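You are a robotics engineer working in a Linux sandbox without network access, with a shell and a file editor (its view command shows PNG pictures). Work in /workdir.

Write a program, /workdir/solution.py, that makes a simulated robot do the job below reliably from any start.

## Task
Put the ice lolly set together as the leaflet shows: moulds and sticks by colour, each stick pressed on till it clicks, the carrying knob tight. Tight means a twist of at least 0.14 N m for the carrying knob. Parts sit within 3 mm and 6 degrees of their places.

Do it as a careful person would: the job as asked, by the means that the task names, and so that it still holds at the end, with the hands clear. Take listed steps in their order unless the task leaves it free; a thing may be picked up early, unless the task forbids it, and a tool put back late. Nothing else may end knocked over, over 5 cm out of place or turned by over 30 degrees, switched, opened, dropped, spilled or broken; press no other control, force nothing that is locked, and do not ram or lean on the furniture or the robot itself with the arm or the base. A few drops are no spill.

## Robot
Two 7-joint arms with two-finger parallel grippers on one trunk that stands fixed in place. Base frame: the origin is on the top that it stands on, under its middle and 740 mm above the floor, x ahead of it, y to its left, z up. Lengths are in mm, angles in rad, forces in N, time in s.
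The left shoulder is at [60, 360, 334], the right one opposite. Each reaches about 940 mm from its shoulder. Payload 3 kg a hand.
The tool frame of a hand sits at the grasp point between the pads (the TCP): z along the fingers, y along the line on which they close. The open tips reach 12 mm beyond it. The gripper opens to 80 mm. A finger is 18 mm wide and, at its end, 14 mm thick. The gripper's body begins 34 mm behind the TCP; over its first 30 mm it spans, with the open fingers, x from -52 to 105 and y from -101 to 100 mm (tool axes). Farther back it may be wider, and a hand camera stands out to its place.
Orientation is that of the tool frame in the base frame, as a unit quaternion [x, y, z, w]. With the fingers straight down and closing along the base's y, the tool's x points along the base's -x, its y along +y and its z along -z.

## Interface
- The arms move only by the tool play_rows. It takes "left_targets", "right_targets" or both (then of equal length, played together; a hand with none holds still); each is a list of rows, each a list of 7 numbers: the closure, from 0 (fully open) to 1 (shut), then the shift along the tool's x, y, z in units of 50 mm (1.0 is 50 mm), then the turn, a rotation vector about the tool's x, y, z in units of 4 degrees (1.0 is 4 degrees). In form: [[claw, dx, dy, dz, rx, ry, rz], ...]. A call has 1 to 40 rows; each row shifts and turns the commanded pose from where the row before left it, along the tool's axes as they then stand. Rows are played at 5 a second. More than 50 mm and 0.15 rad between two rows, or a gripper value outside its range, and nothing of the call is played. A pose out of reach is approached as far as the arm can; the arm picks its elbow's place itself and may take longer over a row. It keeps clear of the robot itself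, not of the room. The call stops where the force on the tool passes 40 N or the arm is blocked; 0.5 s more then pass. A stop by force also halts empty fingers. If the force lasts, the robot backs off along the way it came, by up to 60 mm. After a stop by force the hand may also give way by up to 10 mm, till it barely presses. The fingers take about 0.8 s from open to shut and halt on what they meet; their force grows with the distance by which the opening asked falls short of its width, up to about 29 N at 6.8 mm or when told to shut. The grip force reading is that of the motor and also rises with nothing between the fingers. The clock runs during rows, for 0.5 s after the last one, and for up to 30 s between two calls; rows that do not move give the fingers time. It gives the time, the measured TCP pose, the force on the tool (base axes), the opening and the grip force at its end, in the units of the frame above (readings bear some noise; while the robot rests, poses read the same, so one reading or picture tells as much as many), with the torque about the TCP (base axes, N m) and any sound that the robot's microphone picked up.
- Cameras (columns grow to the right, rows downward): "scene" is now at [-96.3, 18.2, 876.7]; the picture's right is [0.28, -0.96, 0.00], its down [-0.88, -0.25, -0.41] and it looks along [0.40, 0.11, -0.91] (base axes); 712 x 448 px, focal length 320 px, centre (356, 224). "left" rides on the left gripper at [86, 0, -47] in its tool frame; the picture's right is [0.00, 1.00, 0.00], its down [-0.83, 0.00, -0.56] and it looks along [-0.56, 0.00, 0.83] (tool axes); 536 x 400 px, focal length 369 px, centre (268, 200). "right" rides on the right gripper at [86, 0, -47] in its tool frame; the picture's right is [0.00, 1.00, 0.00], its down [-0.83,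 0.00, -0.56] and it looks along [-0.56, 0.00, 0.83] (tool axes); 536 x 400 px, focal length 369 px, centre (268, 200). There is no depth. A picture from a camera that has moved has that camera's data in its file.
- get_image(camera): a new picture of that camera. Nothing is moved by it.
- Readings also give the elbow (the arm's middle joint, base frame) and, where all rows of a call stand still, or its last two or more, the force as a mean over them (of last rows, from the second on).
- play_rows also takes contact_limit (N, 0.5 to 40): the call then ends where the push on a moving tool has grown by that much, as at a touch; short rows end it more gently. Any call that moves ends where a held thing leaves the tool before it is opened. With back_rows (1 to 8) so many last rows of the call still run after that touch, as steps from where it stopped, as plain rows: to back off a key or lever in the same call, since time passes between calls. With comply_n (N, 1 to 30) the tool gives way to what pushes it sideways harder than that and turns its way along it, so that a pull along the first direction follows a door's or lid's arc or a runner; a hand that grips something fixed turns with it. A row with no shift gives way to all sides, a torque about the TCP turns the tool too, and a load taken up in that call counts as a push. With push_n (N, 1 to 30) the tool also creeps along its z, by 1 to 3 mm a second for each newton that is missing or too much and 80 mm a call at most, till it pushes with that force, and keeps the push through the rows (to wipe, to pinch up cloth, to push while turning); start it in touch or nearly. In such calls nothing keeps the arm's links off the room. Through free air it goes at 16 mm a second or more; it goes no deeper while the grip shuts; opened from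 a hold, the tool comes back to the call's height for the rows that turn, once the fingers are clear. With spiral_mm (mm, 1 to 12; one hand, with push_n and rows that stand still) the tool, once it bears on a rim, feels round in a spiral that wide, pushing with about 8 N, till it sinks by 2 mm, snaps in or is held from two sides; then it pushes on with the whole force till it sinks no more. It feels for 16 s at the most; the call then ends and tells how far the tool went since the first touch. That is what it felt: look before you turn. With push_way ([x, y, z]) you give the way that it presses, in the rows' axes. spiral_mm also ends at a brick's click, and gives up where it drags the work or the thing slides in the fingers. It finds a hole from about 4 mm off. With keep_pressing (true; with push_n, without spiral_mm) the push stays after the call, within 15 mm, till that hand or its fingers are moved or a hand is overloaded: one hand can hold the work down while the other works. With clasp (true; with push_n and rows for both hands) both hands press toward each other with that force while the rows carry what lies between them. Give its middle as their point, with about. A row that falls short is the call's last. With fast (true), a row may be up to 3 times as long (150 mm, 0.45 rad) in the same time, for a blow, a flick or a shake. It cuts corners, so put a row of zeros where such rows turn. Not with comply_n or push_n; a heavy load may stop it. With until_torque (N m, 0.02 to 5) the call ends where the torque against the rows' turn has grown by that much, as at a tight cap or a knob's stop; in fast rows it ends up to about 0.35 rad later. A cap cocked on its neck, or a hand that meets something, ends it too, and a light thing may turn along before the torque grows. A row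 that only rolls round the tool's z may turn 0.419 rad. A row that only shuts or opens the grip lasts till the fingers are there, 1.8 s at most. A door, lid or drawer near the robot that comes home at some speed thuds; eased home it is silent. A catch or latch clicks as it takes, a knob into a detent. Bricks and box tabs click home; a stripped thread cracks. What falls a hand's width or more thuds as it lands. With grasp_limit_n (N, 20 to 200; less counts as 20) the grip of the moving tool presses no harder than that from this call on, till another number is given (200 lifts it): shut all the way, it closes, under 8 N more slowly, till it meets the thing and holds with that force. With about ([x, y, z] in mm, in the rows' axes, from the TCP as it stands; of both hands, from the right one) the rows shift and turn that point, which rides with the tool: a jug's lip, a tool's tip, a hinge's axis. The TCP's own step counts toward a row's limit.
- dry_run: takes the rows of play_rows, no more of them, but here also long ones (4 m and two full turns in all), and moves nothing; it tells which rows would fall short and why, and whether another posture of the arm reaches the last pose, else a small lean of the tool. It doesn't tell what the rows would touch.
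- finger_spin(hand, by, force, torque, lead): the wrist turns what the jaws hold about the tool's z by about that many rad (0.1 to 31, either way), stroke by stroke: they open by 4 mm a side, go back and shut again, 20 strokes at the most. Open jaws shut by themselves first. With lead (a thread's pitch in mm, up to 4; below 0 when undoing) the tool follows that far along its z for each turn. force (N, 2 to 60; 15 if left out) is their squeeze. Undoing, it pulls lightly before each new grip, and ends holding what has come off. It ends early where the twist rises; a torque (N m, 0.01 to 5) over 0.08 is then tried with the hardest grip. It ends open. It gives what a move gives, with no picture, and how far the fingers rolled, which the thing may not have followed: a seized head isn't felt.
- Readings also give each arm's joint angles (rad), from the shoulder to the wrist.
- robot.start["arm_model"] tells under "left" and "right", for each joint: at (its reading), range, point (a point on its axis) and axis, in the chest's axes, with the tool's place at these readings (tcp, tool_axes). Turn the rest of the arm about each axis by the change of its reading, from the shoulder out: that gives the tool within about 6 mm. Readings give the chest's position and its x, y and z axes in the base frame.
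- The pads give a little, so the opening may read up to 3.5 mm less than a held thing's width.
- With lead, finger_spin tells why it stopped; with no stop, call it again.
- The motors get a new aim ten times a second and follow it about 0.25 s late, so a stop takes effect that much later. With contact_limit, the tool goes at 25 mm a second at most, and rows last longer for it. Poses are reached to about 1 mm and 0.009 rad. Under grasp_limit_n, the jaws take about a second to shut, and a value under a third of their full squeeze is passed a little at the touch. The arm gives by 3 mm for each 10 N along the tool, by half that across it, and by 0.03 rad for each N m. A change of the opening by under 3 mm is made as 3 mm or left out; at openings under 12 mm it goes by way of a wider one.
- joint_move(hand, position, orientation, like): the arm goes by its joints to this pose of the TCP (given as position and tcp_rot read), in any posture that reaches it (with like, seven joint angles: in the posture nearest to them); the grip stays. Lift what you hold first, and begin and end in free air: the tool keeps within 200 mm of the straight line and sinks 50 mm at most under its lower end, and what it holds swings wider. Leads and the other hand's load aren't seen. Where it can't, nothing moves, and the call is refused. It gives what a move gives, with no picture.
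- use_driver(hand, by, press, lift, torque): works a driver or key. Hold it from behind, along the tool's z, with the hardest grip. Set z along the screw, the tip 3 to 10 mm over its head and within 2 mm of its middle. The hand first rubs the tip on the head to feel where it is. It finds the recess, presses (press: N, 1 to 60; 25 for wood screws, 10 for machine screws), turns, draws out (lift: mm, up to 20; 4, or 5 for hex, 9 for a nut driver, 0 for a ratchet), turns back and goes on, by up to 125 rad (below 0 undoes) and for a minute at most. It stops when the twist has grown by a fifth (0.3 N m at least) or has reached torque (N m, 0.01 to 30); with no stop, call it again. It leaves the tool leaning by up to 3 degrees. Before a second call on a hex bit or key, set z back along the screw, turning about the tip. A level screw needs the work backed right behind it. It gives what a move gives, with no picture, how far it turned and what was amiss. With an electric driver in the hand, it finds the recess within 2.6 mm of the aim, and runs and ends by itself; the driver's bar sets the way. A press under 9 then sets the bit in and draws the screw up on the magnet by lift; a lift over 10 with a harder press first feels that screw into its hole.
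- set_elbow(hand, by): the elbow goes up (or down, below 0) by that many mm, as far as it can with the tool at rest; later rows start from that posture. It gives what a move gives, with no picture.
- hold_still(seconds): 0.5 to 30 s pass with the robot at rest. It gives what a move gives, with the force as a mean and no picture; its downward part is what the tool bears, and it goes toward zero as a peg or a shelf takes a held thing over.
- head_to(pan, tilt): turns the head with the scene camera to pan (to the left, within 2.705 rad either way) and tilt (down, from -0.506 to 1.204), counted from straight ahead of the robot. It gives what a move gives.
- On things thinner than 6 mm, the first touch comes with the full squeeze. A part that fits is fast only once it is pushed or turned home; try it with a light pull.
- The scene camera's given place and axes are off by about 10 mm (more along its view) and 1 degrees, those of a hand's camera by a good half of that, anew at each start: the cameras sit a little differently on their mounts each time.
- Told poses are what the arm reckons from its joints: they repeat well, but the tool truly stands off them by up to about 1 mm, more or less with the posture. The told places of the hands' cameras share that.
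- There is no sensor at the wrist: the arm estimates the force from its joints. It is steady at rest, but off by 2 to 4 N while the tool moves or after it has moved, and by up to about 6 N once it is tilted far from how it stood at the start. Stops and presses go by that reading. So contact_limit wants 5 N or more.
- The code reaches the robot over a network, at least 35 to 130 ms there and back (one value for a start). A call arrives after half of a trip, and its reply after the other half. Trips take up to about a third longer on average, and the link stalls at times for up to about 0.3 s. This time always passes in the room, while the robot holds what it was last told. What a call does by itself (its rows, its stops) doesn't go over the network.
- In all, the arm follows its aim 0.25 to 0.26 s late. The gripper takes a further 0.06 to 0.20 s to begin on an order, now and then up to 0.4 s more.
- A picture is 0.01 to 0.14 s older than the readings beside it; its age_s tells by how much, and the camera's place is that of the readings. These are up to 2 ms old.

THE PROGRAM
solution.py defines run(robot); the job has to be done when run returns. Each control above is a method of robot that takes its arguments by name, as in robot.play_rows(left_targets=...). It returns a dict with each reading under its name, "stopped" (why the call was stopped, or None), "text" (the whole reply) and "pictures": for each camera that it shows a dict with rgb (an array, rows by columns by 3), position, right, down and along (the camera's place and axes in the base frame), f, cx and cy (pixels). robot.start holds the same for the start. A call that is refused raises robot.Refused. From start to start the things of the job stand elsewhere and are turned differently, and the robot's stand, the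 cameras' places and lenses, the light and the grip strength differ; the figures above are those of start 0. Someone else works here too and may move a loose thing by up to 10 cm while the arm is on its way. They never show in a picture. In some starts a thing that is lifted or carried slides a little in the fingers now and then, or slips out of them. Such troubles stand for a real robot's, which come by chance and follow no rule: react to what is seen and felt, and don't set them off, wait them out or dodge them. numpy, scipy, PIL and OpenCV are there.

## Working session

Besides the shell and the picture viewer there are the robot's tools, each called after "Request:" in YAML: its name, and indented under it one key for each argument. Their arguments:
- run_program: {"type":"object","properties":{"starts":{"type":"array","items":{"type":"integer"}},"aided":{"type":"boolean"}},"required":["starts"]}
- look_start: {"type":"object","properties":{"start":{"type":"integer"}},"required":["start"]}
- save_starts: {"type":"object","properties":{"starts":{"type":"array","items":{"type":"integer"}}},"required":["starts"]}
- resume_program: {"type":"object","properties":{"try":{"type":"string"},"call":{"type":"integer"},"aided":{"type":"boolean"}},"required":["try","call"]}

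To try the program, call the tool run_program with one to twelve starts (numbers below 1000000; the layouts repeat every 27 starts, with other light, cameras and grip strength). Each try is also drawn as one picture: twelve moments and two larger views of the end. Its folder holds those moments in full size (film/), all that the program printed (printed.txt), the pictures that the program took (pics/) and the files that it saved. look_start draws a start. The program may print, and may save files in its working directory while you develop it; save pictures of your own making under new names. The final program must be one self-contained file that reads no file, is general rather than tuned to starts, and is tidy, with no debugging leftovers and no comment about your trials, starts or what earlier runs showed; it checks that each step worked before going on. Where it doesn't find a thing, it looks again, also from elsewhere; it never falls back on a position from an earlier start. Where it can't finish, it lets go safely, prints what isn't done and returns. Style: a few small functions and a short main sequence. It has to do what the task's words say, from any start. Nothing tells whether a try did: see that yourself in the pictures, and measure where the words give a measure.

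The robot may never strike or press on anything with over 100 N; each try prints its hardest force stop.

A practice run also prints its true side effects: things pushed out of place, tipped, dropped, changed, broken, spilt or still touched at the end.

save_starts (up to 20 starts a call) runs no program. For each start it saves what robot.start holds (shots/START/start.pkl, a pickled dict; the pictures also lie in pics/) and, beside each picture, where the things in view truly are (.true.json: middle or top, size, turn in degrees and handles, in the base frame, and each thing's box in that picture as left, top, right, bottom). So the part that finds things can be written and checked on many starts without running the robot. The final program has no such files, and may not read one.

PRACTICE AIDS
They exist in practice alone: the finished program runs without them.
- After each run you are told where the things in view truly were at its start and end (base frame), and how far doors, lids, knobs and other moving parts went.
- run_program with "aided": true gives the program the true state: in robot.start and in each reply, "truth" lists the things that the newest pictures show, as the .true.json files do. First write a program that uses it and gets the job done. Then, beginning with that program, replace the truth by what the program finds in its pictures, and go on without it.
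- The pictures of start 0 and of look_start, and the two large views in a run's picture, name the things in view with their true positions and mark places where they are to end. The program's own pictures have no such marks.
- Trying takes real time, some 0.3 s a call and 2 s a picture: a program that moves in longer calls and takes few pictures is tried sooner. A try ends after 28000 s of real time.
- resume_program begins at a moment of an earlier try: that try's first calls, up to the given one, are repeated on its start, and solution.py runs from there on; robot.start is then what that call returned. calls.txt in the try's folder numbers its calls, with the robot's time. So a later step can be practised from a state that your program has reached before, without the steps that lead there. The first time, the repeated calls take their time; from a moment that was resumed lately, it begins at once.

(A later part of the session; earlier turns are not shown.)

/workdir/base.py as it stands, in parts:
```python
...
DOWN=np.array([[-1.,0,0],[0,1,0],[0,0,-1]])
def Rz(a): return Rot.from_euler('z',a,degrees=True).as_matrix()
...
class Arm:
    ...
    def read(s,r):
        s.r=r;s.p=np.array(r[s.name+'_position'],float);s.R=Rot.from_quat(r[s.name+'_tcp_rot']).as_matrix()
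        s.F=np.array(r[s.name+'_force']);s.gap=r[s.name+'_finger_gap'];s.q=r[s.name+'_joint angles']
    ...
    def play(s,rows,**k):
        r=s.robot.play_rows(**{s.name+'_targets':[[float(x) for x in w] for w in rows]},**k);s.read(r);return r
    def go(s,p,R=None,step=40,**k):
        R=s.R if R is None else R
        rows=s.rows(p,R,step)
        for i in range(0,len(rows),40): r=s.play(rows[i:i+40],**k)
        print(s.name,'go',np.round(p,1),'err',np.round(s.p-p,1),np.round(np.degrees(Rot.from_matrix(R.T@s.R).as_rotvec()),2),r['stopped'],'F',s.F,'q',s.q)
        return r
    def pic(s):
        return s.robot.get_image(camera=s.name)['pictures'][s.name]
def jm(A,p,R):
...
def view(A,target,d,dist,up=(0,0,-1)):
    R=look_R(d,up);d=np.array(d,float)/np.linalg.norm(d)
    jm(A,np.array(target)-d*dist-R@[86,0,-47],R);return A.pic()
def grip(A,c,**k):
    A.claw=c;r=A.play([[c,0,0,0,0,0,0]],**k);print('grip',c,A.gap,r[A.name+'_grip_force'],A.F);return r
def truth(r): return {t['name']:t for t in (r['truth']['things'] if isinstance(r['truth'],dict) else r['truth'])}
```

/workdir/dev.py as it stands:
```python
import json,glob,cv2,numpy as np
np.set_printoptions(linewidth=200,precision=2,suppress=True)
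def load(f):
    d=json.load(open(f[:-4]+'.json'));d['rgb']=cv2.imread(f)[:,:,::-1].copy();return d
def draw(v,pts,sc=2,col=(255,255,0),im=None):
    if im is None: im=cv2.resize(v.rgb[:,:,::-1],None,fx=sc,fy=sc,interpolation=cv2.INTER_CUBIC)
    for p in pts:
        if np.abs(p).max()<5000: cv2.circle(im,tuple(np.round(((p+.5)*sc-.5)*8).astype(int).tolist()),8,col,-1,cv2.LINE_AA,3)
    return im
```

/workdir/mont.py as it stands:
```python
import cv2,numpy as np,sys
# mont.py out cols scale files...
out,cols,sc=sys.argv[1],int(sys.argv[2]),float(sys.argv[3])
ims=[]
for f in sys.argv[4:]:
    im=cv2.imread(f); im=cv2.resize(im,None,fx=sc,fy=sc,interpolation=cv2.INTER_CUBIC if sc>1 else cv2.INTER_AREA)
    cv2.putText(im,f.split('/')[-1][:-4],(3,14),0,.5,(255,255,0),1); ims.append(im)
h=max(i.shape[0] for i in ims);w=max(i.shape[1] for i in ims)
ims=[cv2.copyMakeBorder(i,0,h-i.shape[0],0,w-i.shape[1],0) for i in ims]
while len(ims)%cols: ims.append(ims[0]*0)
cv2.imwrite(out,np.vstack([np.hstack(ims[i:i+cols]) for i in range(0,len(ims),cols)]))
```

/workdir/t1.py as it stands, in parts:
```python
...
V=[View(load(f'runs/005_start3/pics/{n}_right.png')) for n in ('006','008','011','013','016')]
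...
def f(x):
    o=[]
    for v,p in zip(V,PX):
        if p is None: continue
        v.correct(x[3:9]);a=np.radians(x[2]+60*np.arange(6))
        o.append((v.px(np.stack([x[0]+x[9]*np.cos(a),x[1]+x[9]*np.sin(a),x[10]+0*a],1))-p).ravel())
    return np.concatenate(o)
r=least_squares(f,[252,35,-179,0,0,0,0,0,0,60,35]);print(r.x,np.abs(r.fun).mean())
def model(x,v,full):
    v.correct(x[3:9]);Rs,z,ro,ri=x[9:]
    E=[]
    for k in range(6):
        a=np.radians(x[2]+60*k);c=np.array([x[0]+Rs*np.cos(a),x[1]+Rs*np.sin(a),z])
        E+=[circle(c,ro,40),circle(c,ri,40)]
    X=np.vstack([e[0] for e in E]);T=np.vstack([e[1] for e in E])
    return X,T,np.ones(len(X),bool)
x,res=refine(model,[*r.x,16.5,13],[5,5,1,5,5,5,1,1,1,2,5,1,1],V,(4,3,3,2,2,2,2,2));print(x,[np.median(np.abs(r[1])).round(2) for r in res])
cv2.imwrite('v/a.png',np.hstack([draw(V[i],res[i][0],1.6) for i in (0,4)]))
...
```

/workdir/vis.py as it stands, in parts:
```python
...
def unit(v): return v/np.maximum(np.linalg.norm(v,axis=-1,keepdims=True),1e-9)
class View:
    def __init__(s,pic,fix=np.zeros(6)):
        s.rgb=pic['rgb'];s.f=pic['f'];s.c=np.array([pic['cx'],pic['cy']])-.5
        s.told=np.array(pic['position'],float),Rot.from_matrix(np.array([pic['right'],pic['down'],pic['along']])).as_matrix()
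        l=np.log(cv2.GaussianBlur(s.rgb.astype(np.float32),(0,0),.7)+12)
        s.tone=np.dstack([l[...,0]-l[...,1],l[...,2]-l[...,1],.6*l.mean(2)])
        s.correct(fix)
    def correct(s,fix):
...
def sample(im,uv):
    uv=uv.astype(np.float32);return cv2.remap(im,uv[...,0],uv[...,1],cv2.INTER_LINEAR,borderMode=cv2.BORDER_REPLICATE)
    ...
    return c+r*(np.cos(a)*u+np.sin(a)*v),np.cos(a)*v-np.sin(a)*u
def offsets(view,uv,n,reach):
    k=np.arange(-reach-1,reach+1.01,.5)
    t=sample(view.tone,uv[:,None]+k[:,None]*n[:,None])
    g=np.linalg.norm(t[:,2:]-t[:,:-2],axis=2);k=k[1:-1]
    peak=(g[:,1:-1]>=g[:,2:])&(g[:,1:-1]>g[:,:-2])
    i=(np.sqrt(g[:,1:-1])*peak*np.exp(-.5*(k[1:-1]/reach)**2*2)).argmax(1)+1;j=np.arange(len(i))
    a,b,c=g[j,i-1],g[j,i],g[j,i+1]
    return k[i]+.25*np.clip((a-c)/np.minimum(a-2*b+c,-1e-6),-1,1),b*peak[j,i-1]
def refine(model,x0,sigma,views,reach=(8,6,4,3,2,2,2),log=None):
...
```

View /workdir/v/a.png

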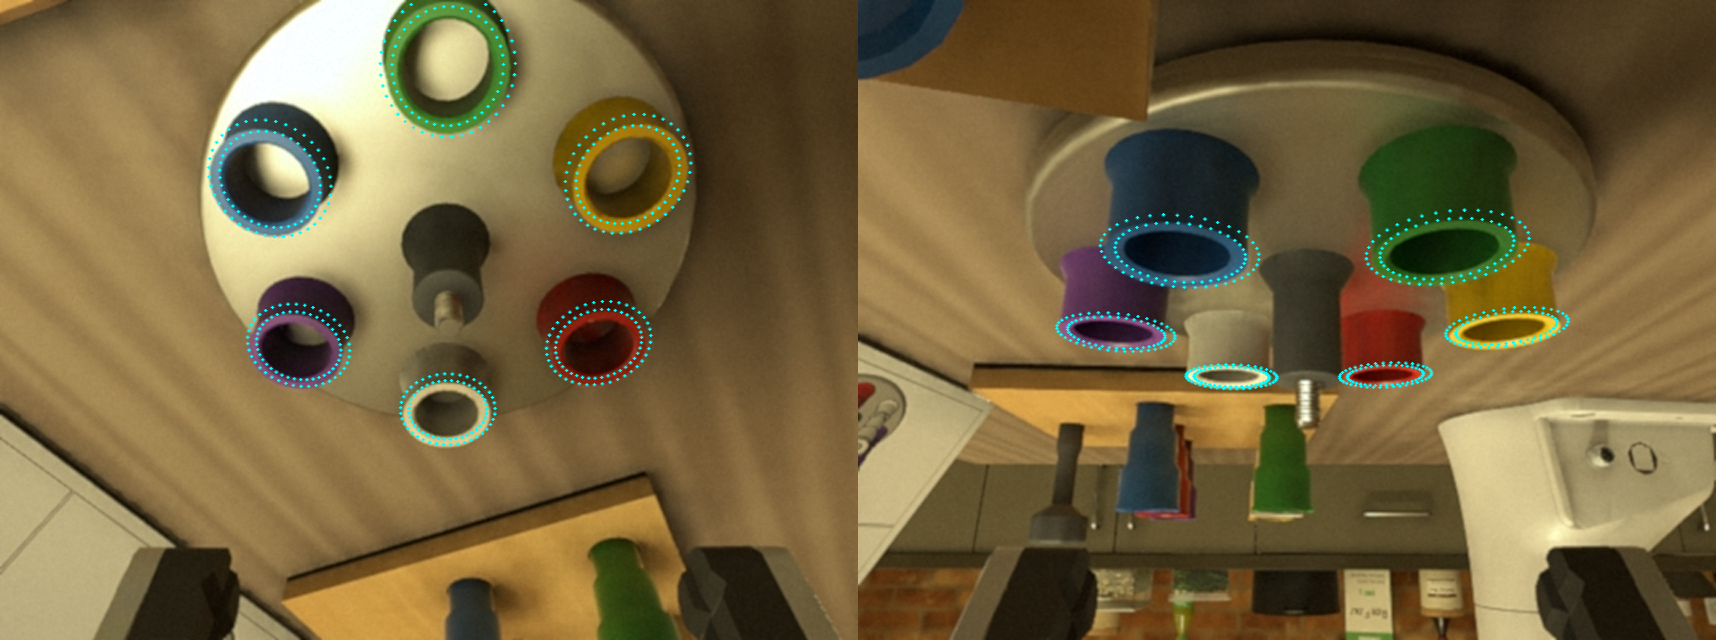

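```bash
cd /workdir; python3 - <<'E'
s=open('t1.py').read()
s=s.replace("return np.concatenate(o)","return np.concatenate(o+[[(x[9]-60)*100]])")
s=s.replace("[*r.x,16.5,13],[5,5,1,5,5,5,1,1,1,2,5,1,1],V,(4,3,3,2,2,2,2,2)","[*r.x,16,12.7],[5,5,1,5,5,5,1,1,1,.001,5,1,1],V,(4,4,4,3,3,3,3,2,2,2,2,2,2,2,2)")
open('t1.py','w').write(s)
E
python3 t1.py
```

```text
[ 251.24   34.5  -180.7     0.61   -7.51   -2.24    0.15    1.98   -0.96   60.     31.74] 1.1517818606592416
[ 251.36   34.6  -180.46   -1.86   -6.18   -1.88   -0.19    1.2    -0.99   60.     32.79   15.97   11.63] [np.float64(0.4), np.float64(0.39), np.float64(0.47), np.float64(1.21), np.float64(0.82)]
studtop (np.float64(0.9), np.float64(61.8))
studside (np.float64(3.6), np.float64(56.6))
posttopside (np.float64(10.7), np.float64(45.8))
postside (np.float64(10.8), np.float64(16.8))
flare (np.float64(15.0), np.float64(8.7))
plate [np.float64(86.58462526651876), np.float64(84.88140622871946), np.float64(83.24242264512324), np.float64(82.60567664171242), np.float64(88.28904752053046), np.float64(86.32782836738276), np.float64(84.4320384367494), np.float64(83.6930437687761)]
```

```bash
cd /workdir; cat >> t1.py <<'E'
print('--- per view')
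x0=x.copy()
class VD(View):
    k=0;fs=1
    def px(s,X):
        c=(X-s.eye)@s.axes.T;p=c[...,:2]/np.maximum(c[...,2:],1);return s.c+s.f*s.fs*p*(1+s.k*(p*p).sum(-1,keepdims=True))
def m2(y,v,full):
    v.k=y[13]/100;v.fs=1+y[14]/100
    return model(y[:13],v,full)
for v in V: v.__class__=VD
for sk in (1e-4,10):
  for v in V:
    y,res=refine(m2,[*x0,0,0],[.001,.001,.001,15,15,15,3,3,3,.001,.001,1,1,sk,sk],[v],(4,4,4,3,3,3,3,2,2,2,2,2,2,2,2));print(y[3:9],y[11:],np.median(np.abs(res[0][1])).round(2))
y,res=refine(m2,[*x0,0,0],[5,5,1,5,5,5,1,1,1,.001,5,1,1,10,10],V,(6,6,6,4,4,4,3,3,3,3,2,2,2,2,2,2,2,2));print(y,[np.median(np.abs(r[1])).round(2) for r in res])
E
python3 t1.py | sed -n '/per view/,$p'
```

```text
--- per view
[-3.45 -4.41 -1.94 -0.69  0.78 -1.19] [16.03 11.69  0.   -0.  ] 0.41
[-2.61 -6.15 -1.95 -0.19  0.99 -1.1 ] [16.01 11.77  0.   -0.  ] 0.37
[-2.95 -5.67 -1.79 -0.34  0.91 -1.06] [15.94 11.58 -0.    0.  ] 0.44
[-0.88 -7.81 -0.21  0.15  0.73 -0.92] [15.89 11.25 -0.   -0.  ] 0.54
[-1.   -6.72 -1.71 -0.03  1.4  -0.63] [16.01 11.16  0.   -0.  ] 0.66
[-3.46 -4.31 -2.6  -0.72  0.78 -1.19] [16.01 11.67  1.19  0.21] 0.4
[-2.69 -5.94 -1.58 -0.26  0.96 -1.09] [15.98 11.75  1.27 -0.42] 0.36
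[-2.77 -5.77 -5.98 -0.3   0.94 -1.05] [15.92 11.57  1.6   2.1 ] 0.43
[-0.75 -8.67  3.54  0.39  0.74 -0.93] [15.85 11.28 -1.98 -1.1 ] 0.55
[-1.12 -6.42  0.38 -0.13  1.4  -0.64] [16.03 11.18  2.28 -1.42] 0.7
[ 251.39   34.62 -179.89   -3.59   -5.54    0.82   -0.22    0.67   -0.58   60.     33.65   16.04   11.71   -3.36   -1.52] [np.float64(0.42), np.float64(0.42), np.float64(0.49), np.float64(1.11), np.float64(0.75)]
```

```bash
cd /workdir; cat >> t1.py <<'E'
ims=[]
for i,box in ((1,(110,10,440,280)),(3,(250,20,536,270))):
    v=V[i];y,res=refine(m2,[*x0,0,0],[.001,.001,.001,15,15,15,3,3,3,.001,.001,1,1,1e-4,1e-4],[v],(4,4,4,3,3,3,3,2,2,2,2,2,2,2,2))
    im=draw(v,res[0][0],3.2)[int(box[1]*3.2):int(box[1]*3.2)+800,int(box[0]*3.2):int(box[2]*3.2)];ims.append(im)
cv2.imwrite('v/a.png',np.hstack(ims))
E
python3 t1.py >/dev/null
```

```text
(no output)
```

View /workdir/v/a.png

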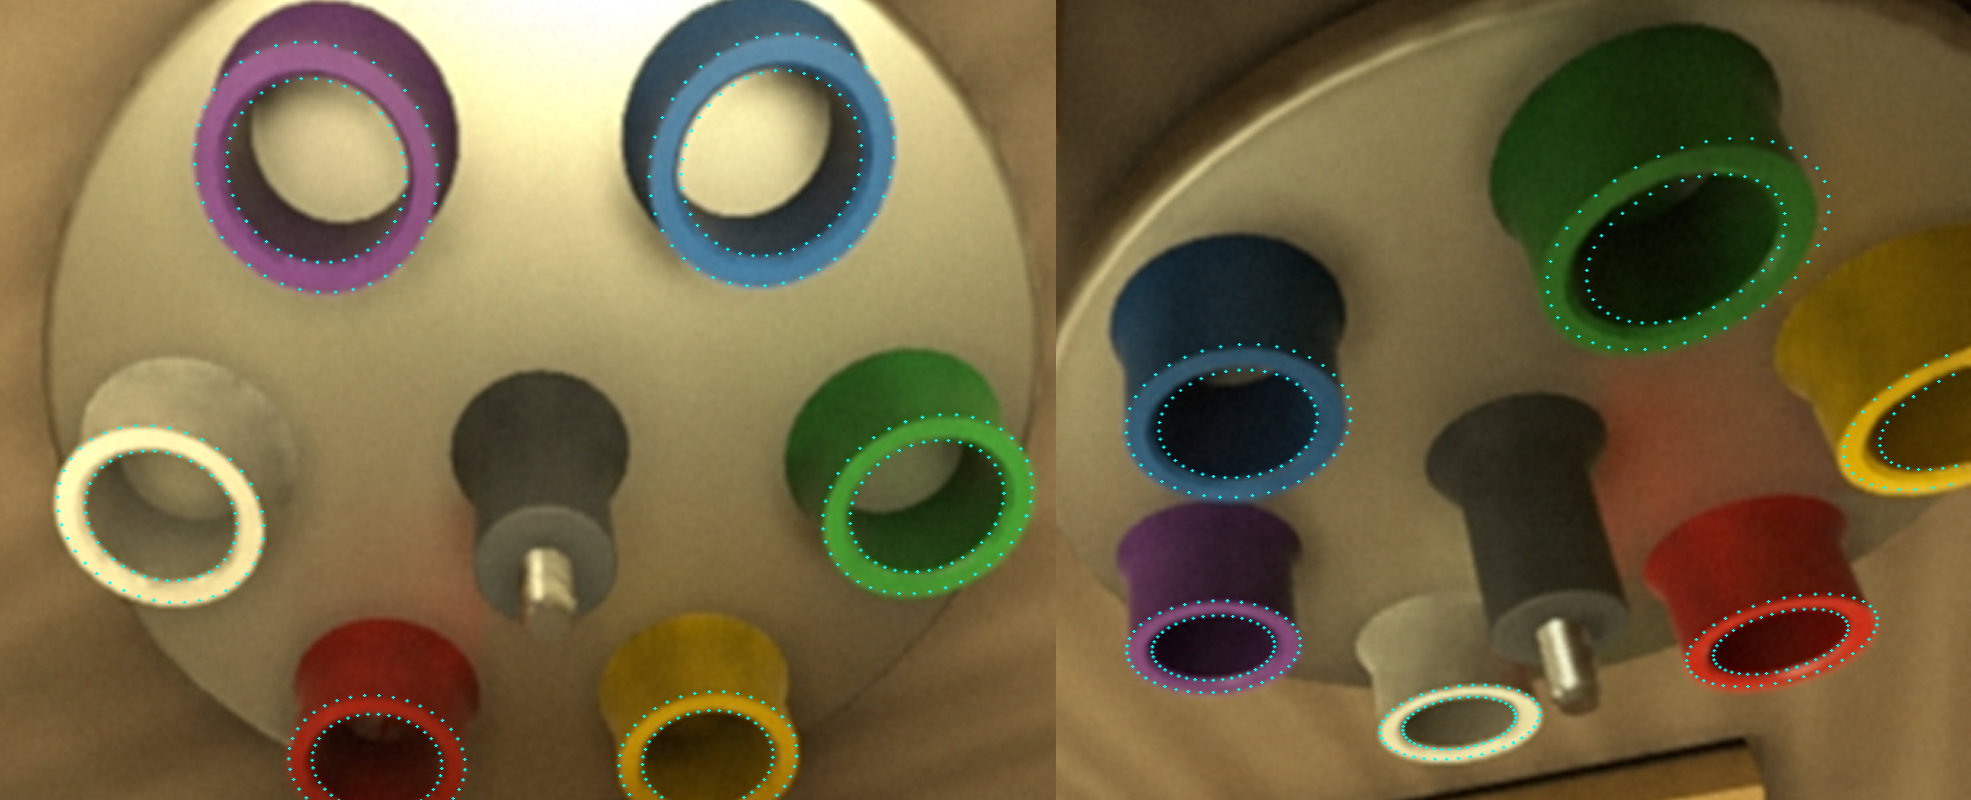

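```bash
cd /workdir; python3 - <<'E'
s=open('vis.py').read()
s=s[:s.index('def offsets')]
s=s.replace("""        l=np.log(cv2.GaussianBlur(s.rgb.astype(np.float32),(0,0),.7)+12)
        s.tone=np.dstack([l[...,0]-l[...,1],l[...,2]-l[...,1],.6*l.mean(2)])
""","""        s.tone=cv2.GaussianBlur(s.rgb.astype(np.float32),(0,0),.7)
""")
s+='''
def edges_across(view,uv,n,reach):
    k=np.arange(-reach-1,reach+1.01,.5)
    t=sample(view.tone,uv[:,None]+k[:,None]*n[:,None])
    d=t[:,2:]-t[:,:-2];m=unit(t[:,1:-1]+10)
    along=(d*m).sum(2);g=np.sqrt(np.maximum(4*(d*d).sum(2)-3.5*along**2,0))/(np.linalg.norm(t,axis=2).mean(1,keepdims=True)+40)
    a,b,c=g[:,:-2],g[:,1:-1],g[:,2:]
    peak=(b>=a)&(b>c)
    return k[2:-2]+.25*np.clip((a-c)/np.minimum(a-2*b+c,-1e-6),-1,1),peak*b**2/(b**2+.05**2)*(.5+np.minimum(b,.25)*2)
def refine(model,x0,sigma,views,reach=(10,5,3,2),start=None):
    x0=np.array(x0,float);x=x0.copy() if start is None else np.array(start,float);sigma=np.array(sigma,float)
    for r in reach:
        Js,Ds,Gs,res=[],[],[],[]
        for v in views:
            X,T,seen=model(x,v,True);uv=v.px(X);n=unit(v.px(X+T*.1)-uv)@[[0,1],[-1,0]]
            h,w=v.rgb.shape[:2];seen=seen&(uv>2).all(1)&(uv<[w-3,h-3]).all(1)
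            if not seen.any(): continue
            d,g=edges_across(v,uv[seen],n[seen],r+1)
            Js.append(np.stack([((v.px(model(x+e,v,False)[0])-uv)*n).sum(1)[seen]/.01 for e in np.eye(len(x))*.01],1))
            Ds.append(d);Gs.append(g);res.append([uv[seen],d[np.arange(len(d)),(g*np.exp(-.5*d*d)).argmax(1)],(g*np.exp(-.5*d*d)).max(1)])
        J,D,G=np.vstack(Js),np.vstack(Ds),np.vstack(Gs);step=np.zeros(len(x))
        for s in np.geomspace(r*.6,r*.3,12):
            p=G*np.exp(-.5*((D-(J@step)[:,None])/s)**2);p/=p.sum(1,keepdims=True)+.1
            w=p.sum(1)/s**2
            step=np.linalg.solve((J.T*w)@J+np.diag(sigma**-2),J.T@((p*D).sum(1)/s**2)+(x0-x)/sigma**2)
        x+=step
    return x,res
'''
open('vis.py','w').write(s)
s=open('t1.py').read()
import re
s=re.sub(r"\((4|6),[\d,]+,2\)\)","(6,4,3,2,2))",s)
open('t1.py','w').write(s)
E
python3 t1.py | cut -c1-250
```

```text
[ 251.24   34.5  -180.7     0.61   -7.51   -2.24    0.15    1.98   -0.96   60.     31.74] 1.1517818606592416
[ 251.42   34.59 -179.6    -4.14   -6.1    -2.14   -0.16    0.47   -0.35   60.     33.24   15.99   11.94] [np.float64(0.39), np.float64(0.37), np.float64(0.33), np.float64(1.56), np.float64(0.5)]
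studtop (np.float64(0.5), np.float64(62.0))
studside (np.float64(3.3), np.float64(56.8))
posttopside (np.float64(10.5), np.float64(46.0))
postside (np.float64(10.7), np.float64(17.0))
flare (np.float64(14.9), np.float64(9.0))
plate [np.float64(86.39217178980012), np.float64(84.7205646609511), np.float64(83.11301787994071), np.float64(82.48878001699272), np.float64(88.79318154204321), np.float64(86.7927913266321), np.float64(84.85772797762255), np.float64(84.10300933595283
--- per view
[-4.27 -6.05 -2.   -0.16  0.46 -0.3 ] [15.98 11.91  0.   -0.  ] 0.36
[-3.73 -5.71 -2.03 -0.29  0.58 -0.37] [16.02 11.95 -0.    0.  ] 0.39
[-4.08 -5.7  -2.24 -0.28  0.49 -0.35] [15.94 11.95 -0.    0.  ] 0.29
[-3.54 -7.38 -0.71 -0.1   0.36 -0.56] [14.2 14.2  0.   0. ] 0.54
[-3.66 -6.16 -1.75 -0.08  0.58 -0.27] [15.97 11.47 -0.    0.  ] 0.64
[-4.26 -5.97 -2.4  -0.18  0.46 -0.3 ] [15.97 11.9   0.84  0.09] 0.36
[-3.76 -5.8  -1.97 -0.26  0.58 -0.37] [16.04 11.96 -0.84  0.1 ] 0.37
[-4.16 -5.59 -4.29 -0.31  0.46 -0.36] [15.92 11.94  1.52  0.96] 0.28
[ -3.01 -12.07  -2.85   1.13   0.24  -1.22] [14.18 14.18 -2.71  3.49] 0.62
[-3.61 -6.14 -1.75 -0.08  0.59 -0.27] [15.97 11.49  0.25 -0.02] 0.65
[ 251.43   34.59 -179.62   -4.07   -6.14    1.13   -0.09    0.51   -0.38   60.     33.52   16.08   12.01   -4.85   -1.31] [np.float64(0.42), np.float64(0.37), np.float64(0.34), np.float64(1.18), np.float64(0.49)]
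```

```bash
cd /workdir
cat >> base.py <<'E'
def say(tag,A,r):
    extra=[l for l in r['text'].split('\n') if not any(k in l for k in ('_position','_rot','_force','_torque','_gap','_joint','_elbow','chest','head pan','t: ','allow a turn'))]
    print(tag,'p',A.p,'F',A.F,'T',r[A.name+'_wrist_torque'],'gap',A.gap,'t',r['t'],'|',r['stopped'],extra,[k for k in r if not k.startswith(('left','right','chest','head')) and k not in('stopped','text','t','truth','pictures')])
def tell(A,*names):
    r=A.robot.get_image(camera=A.name);T=truth(r)
    for n,t in T.items():
        if any(k in n for k in names): print('   ',n,t['centre'],t['yaw'],t['tilt'])
    return T
E
cat kin.py base.py > solution.py; cat >> solution.py <<'E'
def run(robot):
    L=Arm(robot,'left');R=Arm(robot,'right');R.claw=1
    S=np.array([251.5,34.6,0.]);a=np.radians(-179.5+120);K=S+60*np.array([np.cos(a),np.sin(a),0])
    R.go(K+[0,0,150]);R.go(K+[0,0,106]);tell(R,'blue','stand')
    for i in range(4):
        r=R.play([[1,0,0,2/50,0,0,0]]*2,contact_limit=6);say('down',R,r)
        if r['stopped']: break
    r=R.play([[1,0,0,0,0,0,0]]*5,push_n=10,spiral_mm=4);say('spiral',R,r)
    tell(R,'blue','stand')
    grip(R,.35);R.go(K+[0,0,170]);tell(R,'blue','stand')
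    jm(R,[301,-121,200],Rz(45)@DOWN);R.pic()
    grip(R,.6);R.go([301,-121,120]);R.pic();R.go([301,-121,72],step=15);grip(R,1);R.pic();R.go([301,-121,200]);R.pic()
    P=np.array([380,0,330.])
    jm(R,P,Rz(0)@DOWN)
    view(L,P+[0,0,0],[0,-1,0],230)
    jm(R,P,Rz(35)@DOWN);L.pic()
    jm(L,[480,300,400],DOWN)
    jm(R,K+[0,0,200],Rz(60)@DOWN);R.pic()
    R.go(K+[0,0,155]);tell(R,'blue','stand')
    R.go(K+[0,0,122]);tell(R,'blue','stand')
    for i in range(12):
        r=R.play([[1,0,0,1/50,0,0,0]]*2+[[1,0,0,0,0,0,0]]*2);say('down',R,r)
        if r['stopped'] or R.F[2]>30: break
    tell(R,'blue','stand')
    grip(R,.6);R.go(K+[0,0,200]);tell(R,'blue','stand')
E
```

```text
(no output)
```

Request:
resume_program:
  try: "runs/005_start3"
  call: 24
  aided: true

```text
start 3: the program ran to its end; ended at 103 s after 49 calls; force stops 0; side effects: none; picture: runs/007_start3/film.png
truly, at the start (base frame, mm): ice lolly stand middle [252.0, 35.0, 32.0], turned -179.0 degrees; red lolly mould middle [348.0, 293.0, 42.0], turned -95.0 degrees; yellow lolly mould middle [274.0, 369.0, 42.0], turned -95.0 degrees; green lolly mould middle [263.0, 230.0, 42.0], turned -95.0 degrees; blue lolly mould middle [343.0, 223.0, 42.0], turned -95.0 degrees; purple lolly mould middle [354.0, 363.0, 42.0], turned -95.0 degrees; white lolly mould middle [269.0, 300.0, 42.0], turned -95.0 degrees; red lolly stick middle [266.0, -256.0, 46.0], turned -104.0 degrees; yellow lolly stick middle [379.0, -140.0, 46.0], turned -104.0 degrees; green lolly stick middle [284.0, -189.0, 46.0], turned -104.0 degrees; blue lolly stick middle [301.0, -121.0, 46.0], turned -104.0 degrees; purple lolly stick middle [361.0, -208.0, 46.0], turned -104.0 degrees; white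 lolly stick middle [344.0, -276.0, 46.0], turned -104.0 degrees; carrying knob middle [418.0, 287.0, 57.0], turned -95.0 degrees; bread crumbs canister middle [800.0, -100.0, 285.0], turned 19.0 degrees; ice lolly set leaflet middle [565.0, 60.0, 133.0], turned -90.0 degrees
truly, at the end (base frame, mm): ice lolly stand middle [253.0, 35.0, 32.0], turned -180.0 degrees; red lolly mould middle [348.0, 293.0, 42.0], turned -95.0 degrees; yellow lolly mould middle [274.0, 369.0, 42.0], turned -95.0 degrees; green lolly mould middle [263.0, 230.0, 42.0], turned -95.0 degrees; blue lolly mould middle [284.0, -19.0, 50.0], turned -145.0 degrees; purple lolly mould middle [354.0, 363.0, 42.0], turned -95.0 degrees; white lolly mould middle [269.0, 300.0, 42.0], turned -95.0 degrees; red lolly stick middle [266.0, -256.0, 46.0], turned -104.0 degrees; yellow lolly stick middle [379.0, -140.0, 46.0], turned -104.0 degrees; green lolly stick middle [284.0, -189.0, 46.0], turned -104.0 degrees; blue lolly stick middle [284.0, -19.0, 83.0], turned -87.0 degrees; white lolly stick middle [344.0, -276.0, 46.0], turned -104.0 degrees; carrying knob middle [418.0, 287.0, 57.0], turned -95.0 degrees; stick holder middle [322.0, -198.0, 22.0], turned -104.0 degrees; ice lolly set leaflet middle [565.0, 60.0, 133.0], turned -90.0 degrees; rice vinegar bottle middle [800.0, 250.0, 320.0], turned -11.0 degrees
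0.3, 1.41]', 'right_mean force: [-1.11, 0.71, 1.74]'] []
down p [282.  -16.4 118.5] F [0.  0.2 2.2] T [-0.1, 0.08, -0.16] gap 15.6 t 85.6 | None ['left_mean force: [-1.08, 0.31, 1.42]', 'right_mean force: [0.1, 0.21, 2.26]'] []
down p [282.1 -16.5 116.9] F [-0.7 -0.1  1.1] T [0.07, -0.06, -0.08] gap 15.6 t 87.0 | None ['left_mean force: [-1.08, 0.28, 1.41]', 'right_mean force: [-0.58, -0.12, 1.11]'] []
down p [282.1 -16.5 114.6] F [-1.2 -2.2  2.5] T [0.3, -0.04, -0.1] gap 15.6 t 88.4 | None ['left_mean force: [-1.07, 0.29, 1.44]', 'right_mean force: [-1.2, -2.21, 2.48]'] []
down p [282.  -16.5 112.2] F [-0.7 -3.4  2.5] T [0.39, -0.06, -0.06] gap 15.6 t 89.7 | None ['left_mean force: [-1.06, 0.27, 1.43]', 'right_mean force: [-0.61, -3.2, 2.46]'] []
down p [282.1 -16.7 111.1] F [-0.2 -2.2  4. ] T [0.22, -0.06, 0.0] gap 15.6 t 91.1 | None ['left_mean force: [-1.08, 0.26, 1.42]', 'right_mean force: [-0.23, -2.2, 4.04]'] []
down p [282.6 -16.6 110.2] F [-0.6 -2.1  5.9] T [0.01, -0.16, -0.05] gap 15.6 t 92.5 | None ['left_mean force: [-1.09, 0.27, 1.46]', 'right_mean force: [-0.72, -2.11, 5.93]'] []
down p [282.7 -16.9 109. ] F [ 1.2 -1.6  8.1] T [-0.19, -0.11, -0.06] gap 15.6 t 93.9 | None ['left_mean force: [-1.07, 0.25, 1.46]', 'right_mean force: [1.31, -1.99, 8.32]', 'heard: snap'] ['heard']
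down p [282.8 -16.6 108.9] F [ 1.1 -2.3 11.5] T [-0.2, -0.07, -0.05] gap 15.6 t 95.3 | None ['left_mean force: [-1.06, 0.26, 1.44]', 'right_mean force: [0.92, -2.33, 11.5]'] []
down p [283.2 -15.7 108.7] F [ 0.6 -3.5 16.8] T [0.02, -0.1, -0.07] gap 15.6 t 96.7 | None ['left_mean force: [-1.08, 0.26, 1.42]', 'right_mean force: [0.48, -3.71, 16.78]'] []
down p [283.6 -15.3 108.6] F [ 1.3 -3.8 21.8] T [0.04, 0.0, -0.12] gap 15.6 t 98.0 | None ['left_mean force: [-1.08, 0.26, 1.42]', 'right_mean force: [0.95, -3.89, 21.48]'] []
down p [283.7 -15.3 106.1] F [ 2.2 -5.4 19.6] T [0.38, 0.17, -0.18] gap 15.2 t 99.4 | None ['left_mean force: [-1.08, 0.26, 1.42]', 'right_mean force: [2.43, -5.04, 19.74]'] []
    ice lolly stand [253.0, 35.0, 32.0] -180.0 0
    blue lolly mould [284.0, -17.0, 49.0] -145.0 2
    blue lolly stick [284.0, -16.0, 83.0] -87.0 2
grip 0.6 32.3 0.1 [-0.4 -1.2  1.7]
right go [282.  -17.1 200. ] err [-1.5 -1.1 -8.3] [-0.47  0.13  0.  ] None F [-1.6 -1.   0.1] q [1.089, -0.18, -0.096, 2.69, -0.026, 0.628, -0.03]
    ice lolly stand [253.0, 35.0, 32.0] -180.0 0
    blue lolly mould [284.0, -19.0, 50.0] -145.0 0
    blue lolly stick [284.0, -19.0, 83.0] -87.0 0
```

```bash
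cd /workdir; head -32 runs/007_start3/printed.txt | cut -c1-330; P=runs/007_start3/pics; ls $P | grep png | tr '\n' ' '; python3 mont.py v/a.png 4 .9 $(ls $P/*.png | grep -v 000| sed -n '1p;3,13p')
```

```text
right go [282.  -17.1 150. ] err [-0.7  0.2  0.2] [-0.    0.   -0.11] None F [-1.  -0.1  3. ] q [0.99, -0.061, 0.01, 2.702, -0.002, 0.499, 0.998]
right go [282.  -17.1 106. ] err [-0.1  0.3  0.1] [0. 0. 0.] None F [-1.2 -1.   1.7] q [0.981, 0.079, 0.016, 2.7, -0.007, 0.363, 1.0]
    ice lolly stand [252.0, 35.0, 32.0] -179.0 0
    blue lolly mould [282.0, -16.0, 77.0] -140.0 1
    blue lolly stick [301.0, -121.0, 46.0] -104.0 0
down p [281.6 -17.  102.1] F [-1.1 -2.1  0.8] T [0.22, 0.0, -0.19] gap 36.5 t 36.9 | None [] []
down p [282.4 -17.2  98.7] F [-1.4 -3.1  3.5] T [0.11, -0.18, 0.04] gap 36.5 t 37.8 | None [] []
down p [282.9 -17.7  96.7] F [-0.5 -3.3  1.2] T [0.09, -0.09, -0.19] gap 36.5 t 39.1 | stopped in row 2 (right hand): the force on the tool changed by as much as was asked; the commanded pose now lies on the row's line, as far along as the tool got ["stopped in row 2 (right hand): the force on the tool changed by as much as was 
spiral p [282.9 -18.3  75.6] F [ 0.2 -3.2  8.3] T [0.19, 0.1, -0.08] gap 36.1 t 57.8 | None ['left_mean force: [-0.72, 1.37, 0.46]', 'right_mean force: [0.45, -2.73, 8.19]', 'the right tool went since the first touch: [0.5, -1.2, -2.6]'] ['the right tool went since the first touch']
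    ice lolly stand [253.0, 35.0, 32.0] -180.0 0
    blue lolly mould [284.0, -18.0, 49.0] -145.0 1
    blue lolly stick [301.0, -121.0, 46.0] -104.0 0
grip 0.35 52.1 0.0 [-1.  -2.6  1.3]
right go [282.  -17.1 170. ] err [-0.2 -1.8 -3.1] [-0.11  0.    0.  ] None F [-1.7 -1.1  0.3] q [0.956, -0.112, 0.038, 2.7, 0.009, 0.552, 1.009]
    ice lolly stand [253.0, 35.0, 32.0] -180.0 0
    blue lolly mould [284.0, -18.0, 50.0] -145.0 0
    blue lolly stick [301.0, -121.0, 46.0] -104.0 0
right jm [ 301 -121  200] err [ 0.1 -0.3 -0.3] dq [-0.03  0.    0.03  0.    0.02 -0.   -0.02] m 0.15 None 2.1
grip 0.6 31.9 0.0 [-1.8 -0.6  0.6]
right go [ 301 -121  120] err [ 0.  -0.2  0.5] [-0.04  0.11  0.  ] None F [-0.7 -1.6  2.2] q [0.951, -0.136, -0.19, 2.918, -0.066, 0.36, 0.04]
right go [ 301 -121   72] err [-0.2  0.5  0.3] [-0.   -0.    0.11] None F [-0.5 -1.5  2. ] q [0.969, 0.072, -0.166, 2.899, 0.084, 0.171, -0.063]
grip 1 15.6 21.0 [-0.3 -1.7  2. ]
right go [ 301 -121  200] err [ 0.  -0.9 -0.1] [ 0.    0.   -0.11] None F [-1.3 -1.   1.3] q [0.953, -0.424, -0.201, 2.887, -0.129, 0.674, 0.086]
right jm [380.   0. 330.] err [-0.2  0.1 -0.3] dq [-0.04 -0.    0.04  0.    0.01 -0.   -0.02] m 0.74 None 1.9
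left jm [380. 143. 375.] err [-0.2  0.3 -0.4] dq [-0.03 -0.    0.02  0.    0.01  0.01 -0.01] m 0.29 None 41.3
right jm [380.   0. 330.] err [-0.1  0.1 -0.2] dq [-0.05  0.    0.05 -0.    0.01  0.   -0.  ] m 0.74 None 5.1
left jm [480 300 400] err [0.  0.  0.1] dq [-0.02 -0.    0.02 -0.    0.01  0.   -0.  ] m 0.71 None 5.2
right jm [282. -17. 200.] err [-0.3 -0.1 -0.1] dq [ 0.01 -0.   -0.01  0.   -0.   -0.01  0.01] m 0.36 None 5.0
right go [282.  -17.1 155. ] err [ 0.1 -0.7 -0.5] [-0.    0.   -0.51] None F [-1.5 -1.9  1. ] q [1.117, -0.075, -0.124, 2.704, -0.017, 0.51, -0.042]
    ice lolly stand [253.0, 35.0, 32.0] -180.0 0
    blue lolly mould [284.0, -18.0, 50.0] -145.0 0
    blue lolly stick [282.0, -18.0, 129.0] -89.0 0
034_right.png 041_right.png 044_right.png 046_right.png 050_right.png 053_right.png 056_right.png 060_left.png 062_left.png 066_right.png 068_right.png 070_right.png 086_right.png 090_right.png 
```

View /workdir/v/a.png

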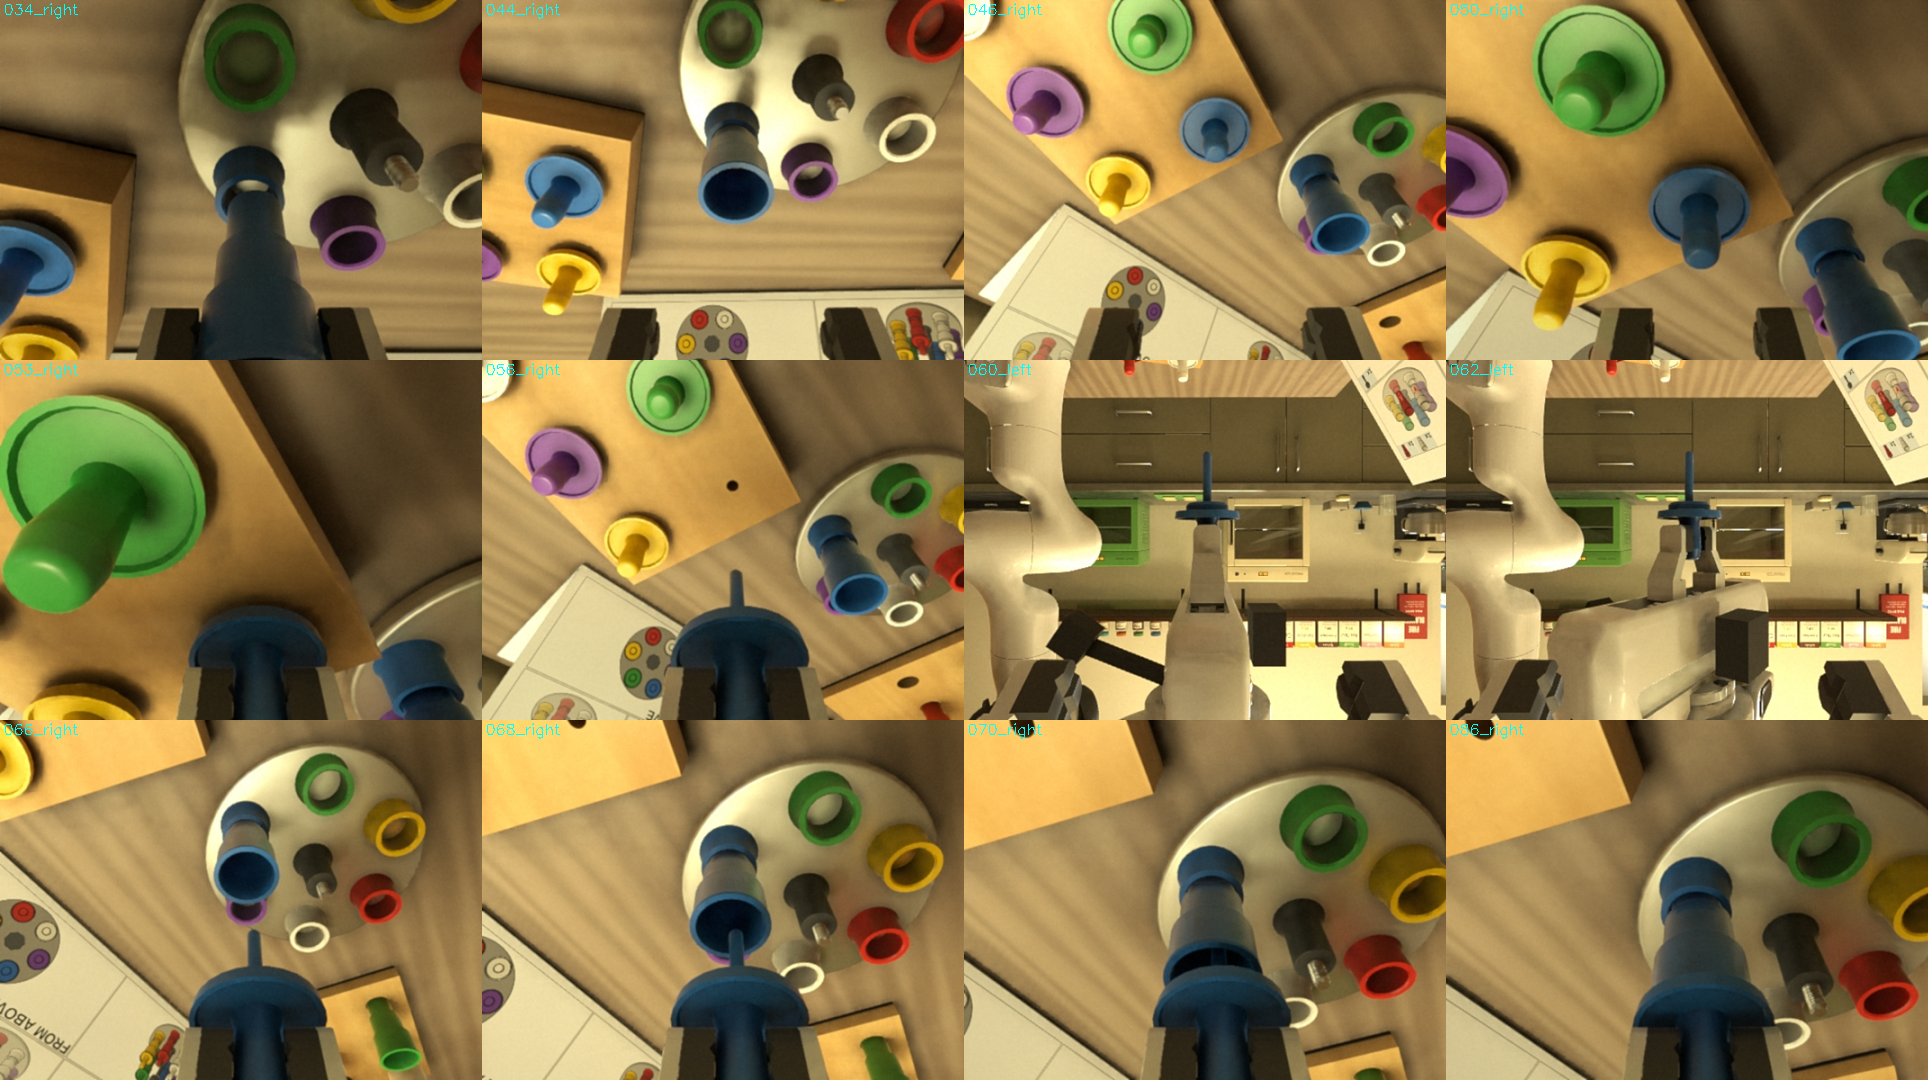

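```bash
cd /workdir
tail -1 runs/007_start3/calls.txt
cat kin.py base.py > solution.py; cat >> solution.py <<'E'
def run(robot):
    L=Arm(robot,'left');R=Arm(robot,'right');R.claw=.3
    S=np.array([253,35,0.]);K=np.array([418,287,0.])
    jm(R,K+[0,0,200],Rz(-5+45)@DOWN);R.pic()
    R.go(K+[0,0,140]);R.pic();R.go(K+[0,0,92],step=15);grip(R,1);R.go(K+[0,0,200]);tell(R,'knob')
    P=np.array([380,0,330.])
    jm(R,P,Rz(0)@DOWN)
    view(L,P+[0,0,0],[0,-1,0],230)
    jm(R,P,Rz(35)@DOWN);L.pic()
    jm(L,[480,300,400],DOWN)
    jm(R,S+[0,0,220],Rz(60)@DOWN);R.pic()
    R.go(S+[0,0,160]);R.go(S+[0,0,145]);tell(R,'knob','stand')
    r=R.play([[1,0,0,0,0,0,0]]*5,push_n=8,spiral_mm=4);say('spiral',R,r)
    tell(R,'knob','stand')
    for i in range(3):
        r=robot.finger_spin(hand='right',by=12,force=15,torque=.2,lead=1.25);R.read(r);say('spin',R,r)
        print(tell(R,'knob','stand').get('carrying knob'))
    R.claw=.3;R.go(S+[0,0,220]);tell(R,'knob','stand')
E
```

```text
73 102.9 s get_image
```

Request:
resume_program:
  try: "runs/007_start3"
  call: 73
  aided: true

```text
start 3: the program crashed; ended at 88 s after 1 calls; force stops 0; side effects: none; picture: runs/008_start3/film.png
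truly, at the start (base frame, mm): ice lolly stand middle [252.0, 35.0, 32.0], turned -179.0 degrees; red lolly mould middle [348.0, 293.0, 42.0], turned -95.0 degrees; yellow lolly mould middle [274.0, 369.0, 42.0], turned -95.0 degrees; green lolly mould middle [263.0, 230.0, 42.0], turned -95.0 degrees; blue lolly mould middle [343.0, 223.0, 42.0], turned -95.0 degrees; purple lolly mould middle [354.0, 363.0, 42.0], turned -95.0 degrees; white lolly mould middle [269.0, 300.0, 42.0], turned -95.0 degrees; red lolly stick middle [266.0, -256.0, 46.0], turned -104.0 degrees; yellow lolly stick middle [379.0, -140.0, 46.0], turned -104.0 degrees; green lolly stick middle [284.0, -189.0, 46.0], turned -104.0 degrees; blue lolly stick middle [301.0, -121.0, 46.0], turned -104.0 degrees; purple lolly stick middle [361.0, -208.0, 46.0], turned -104.0 degrees; white lolly stick middle [344.0, -276.0, 46.0], turned -104.0 degrees; carrying knob middle [418.0, 287.0, 57.0], turned -95.0 degrees; bread crumbs canister middle [800.0, -100.0, 285.0], turned 19.0 degrees; ice lolly set leaflet middle [565.0, 60.0, 133.0], turned -90.0 degrees
truly, at the end (base frame, mm): ice lolly stand middle [252.0, 35.0, 32.0], turned -179.0 degrees; red lolly mould middle [348.0, 293.0, 42.0], turned -95.0 degrees; yellow lolly mould middle [274.0, 369.0, 42.0], turned -95.0 degrees; green lolly mould middle [263.0, 230.0, 42.0], turned -95.0 degrees; blue lolly mould middle [283.0, -18.0, 50.0], turned -143.0 degrees; purple lolly mould middle [354.0, 363.0, 42.0], turned -95.0 degrees; white lolly mould middle [269.0, 300.0, 42.0], turned -95.0 degrees; red lolly stick middle [266.0, -256.0, 46.0], turned -104.0 degrees; yellow lolly stick middle [378.0, -140.0, 46.0], turned -104.0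 degrees; green lolly stick middle [284.0, -189.0, 46.0], turned -104.0 degrees; blue lolly stick middle [283.0, -18.0, 83.0], turned -88.0 degrees; carrying knob middle [418.0, 287.0, 57.0], turned -95.0 degrees; stick holder middle [322.0, -198.0, 22.0], turned -104.0 degrees; ice lolly set leaflet middle [565.0, 60.0, 133.0], turned -90.0 degrees; rice vinegar bottle middle [800.0, 250.0, 320.0], turned -11.0 degrees; mould holder middle [343.0, 293.0, 15.0], turned -95.0 degrees
Traceback (most recent call last):
  File "solution.py", line 98, in run
    jm(R,K+[0,0,200],Rz(-5+45)@DOWN);R.pic()
    ~~^^^^^^^^^^^^^^^^^^^^^^^^^^^^^^
  File "solution.py", line 74, in jm
    r=A.robot.joint_move(hand=A.name,position=[float(x) for x in p],orientation=[float(x) for x in Rot.from_matrix(R).as_quat()],like=[float(x) for x in q]);A.read(r)
Refused: it found no way there; nothing moved
```

```bash
cd /workdir; python3 - <<'E'
s=open('solution.py').read()
s=s.replace("    jm(R,K+[0,0,200],Rz(-5+45)@DOWN);R.pic()","""    print(R.p,R.q,L.p,L.q)
    try: jm(R,K+[0,0,200],Rz(-5+45)@DOWN)
    except robot.Refused as e:
        print(e);jm(L,[420,480,450],DOWN);jm(R,K+[0,0,200],Rz(-5+45)@DOWN)
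    R.pic()""").replace("    jm(R,P,Rz(0)@DOWN)\n","    jm(R,P,Rz(0)@DOWN)\n    jm(L,[480,300,400],DOWN)\n")
open('solution.py','w').write(s)
E
```

```text
(no output)
```

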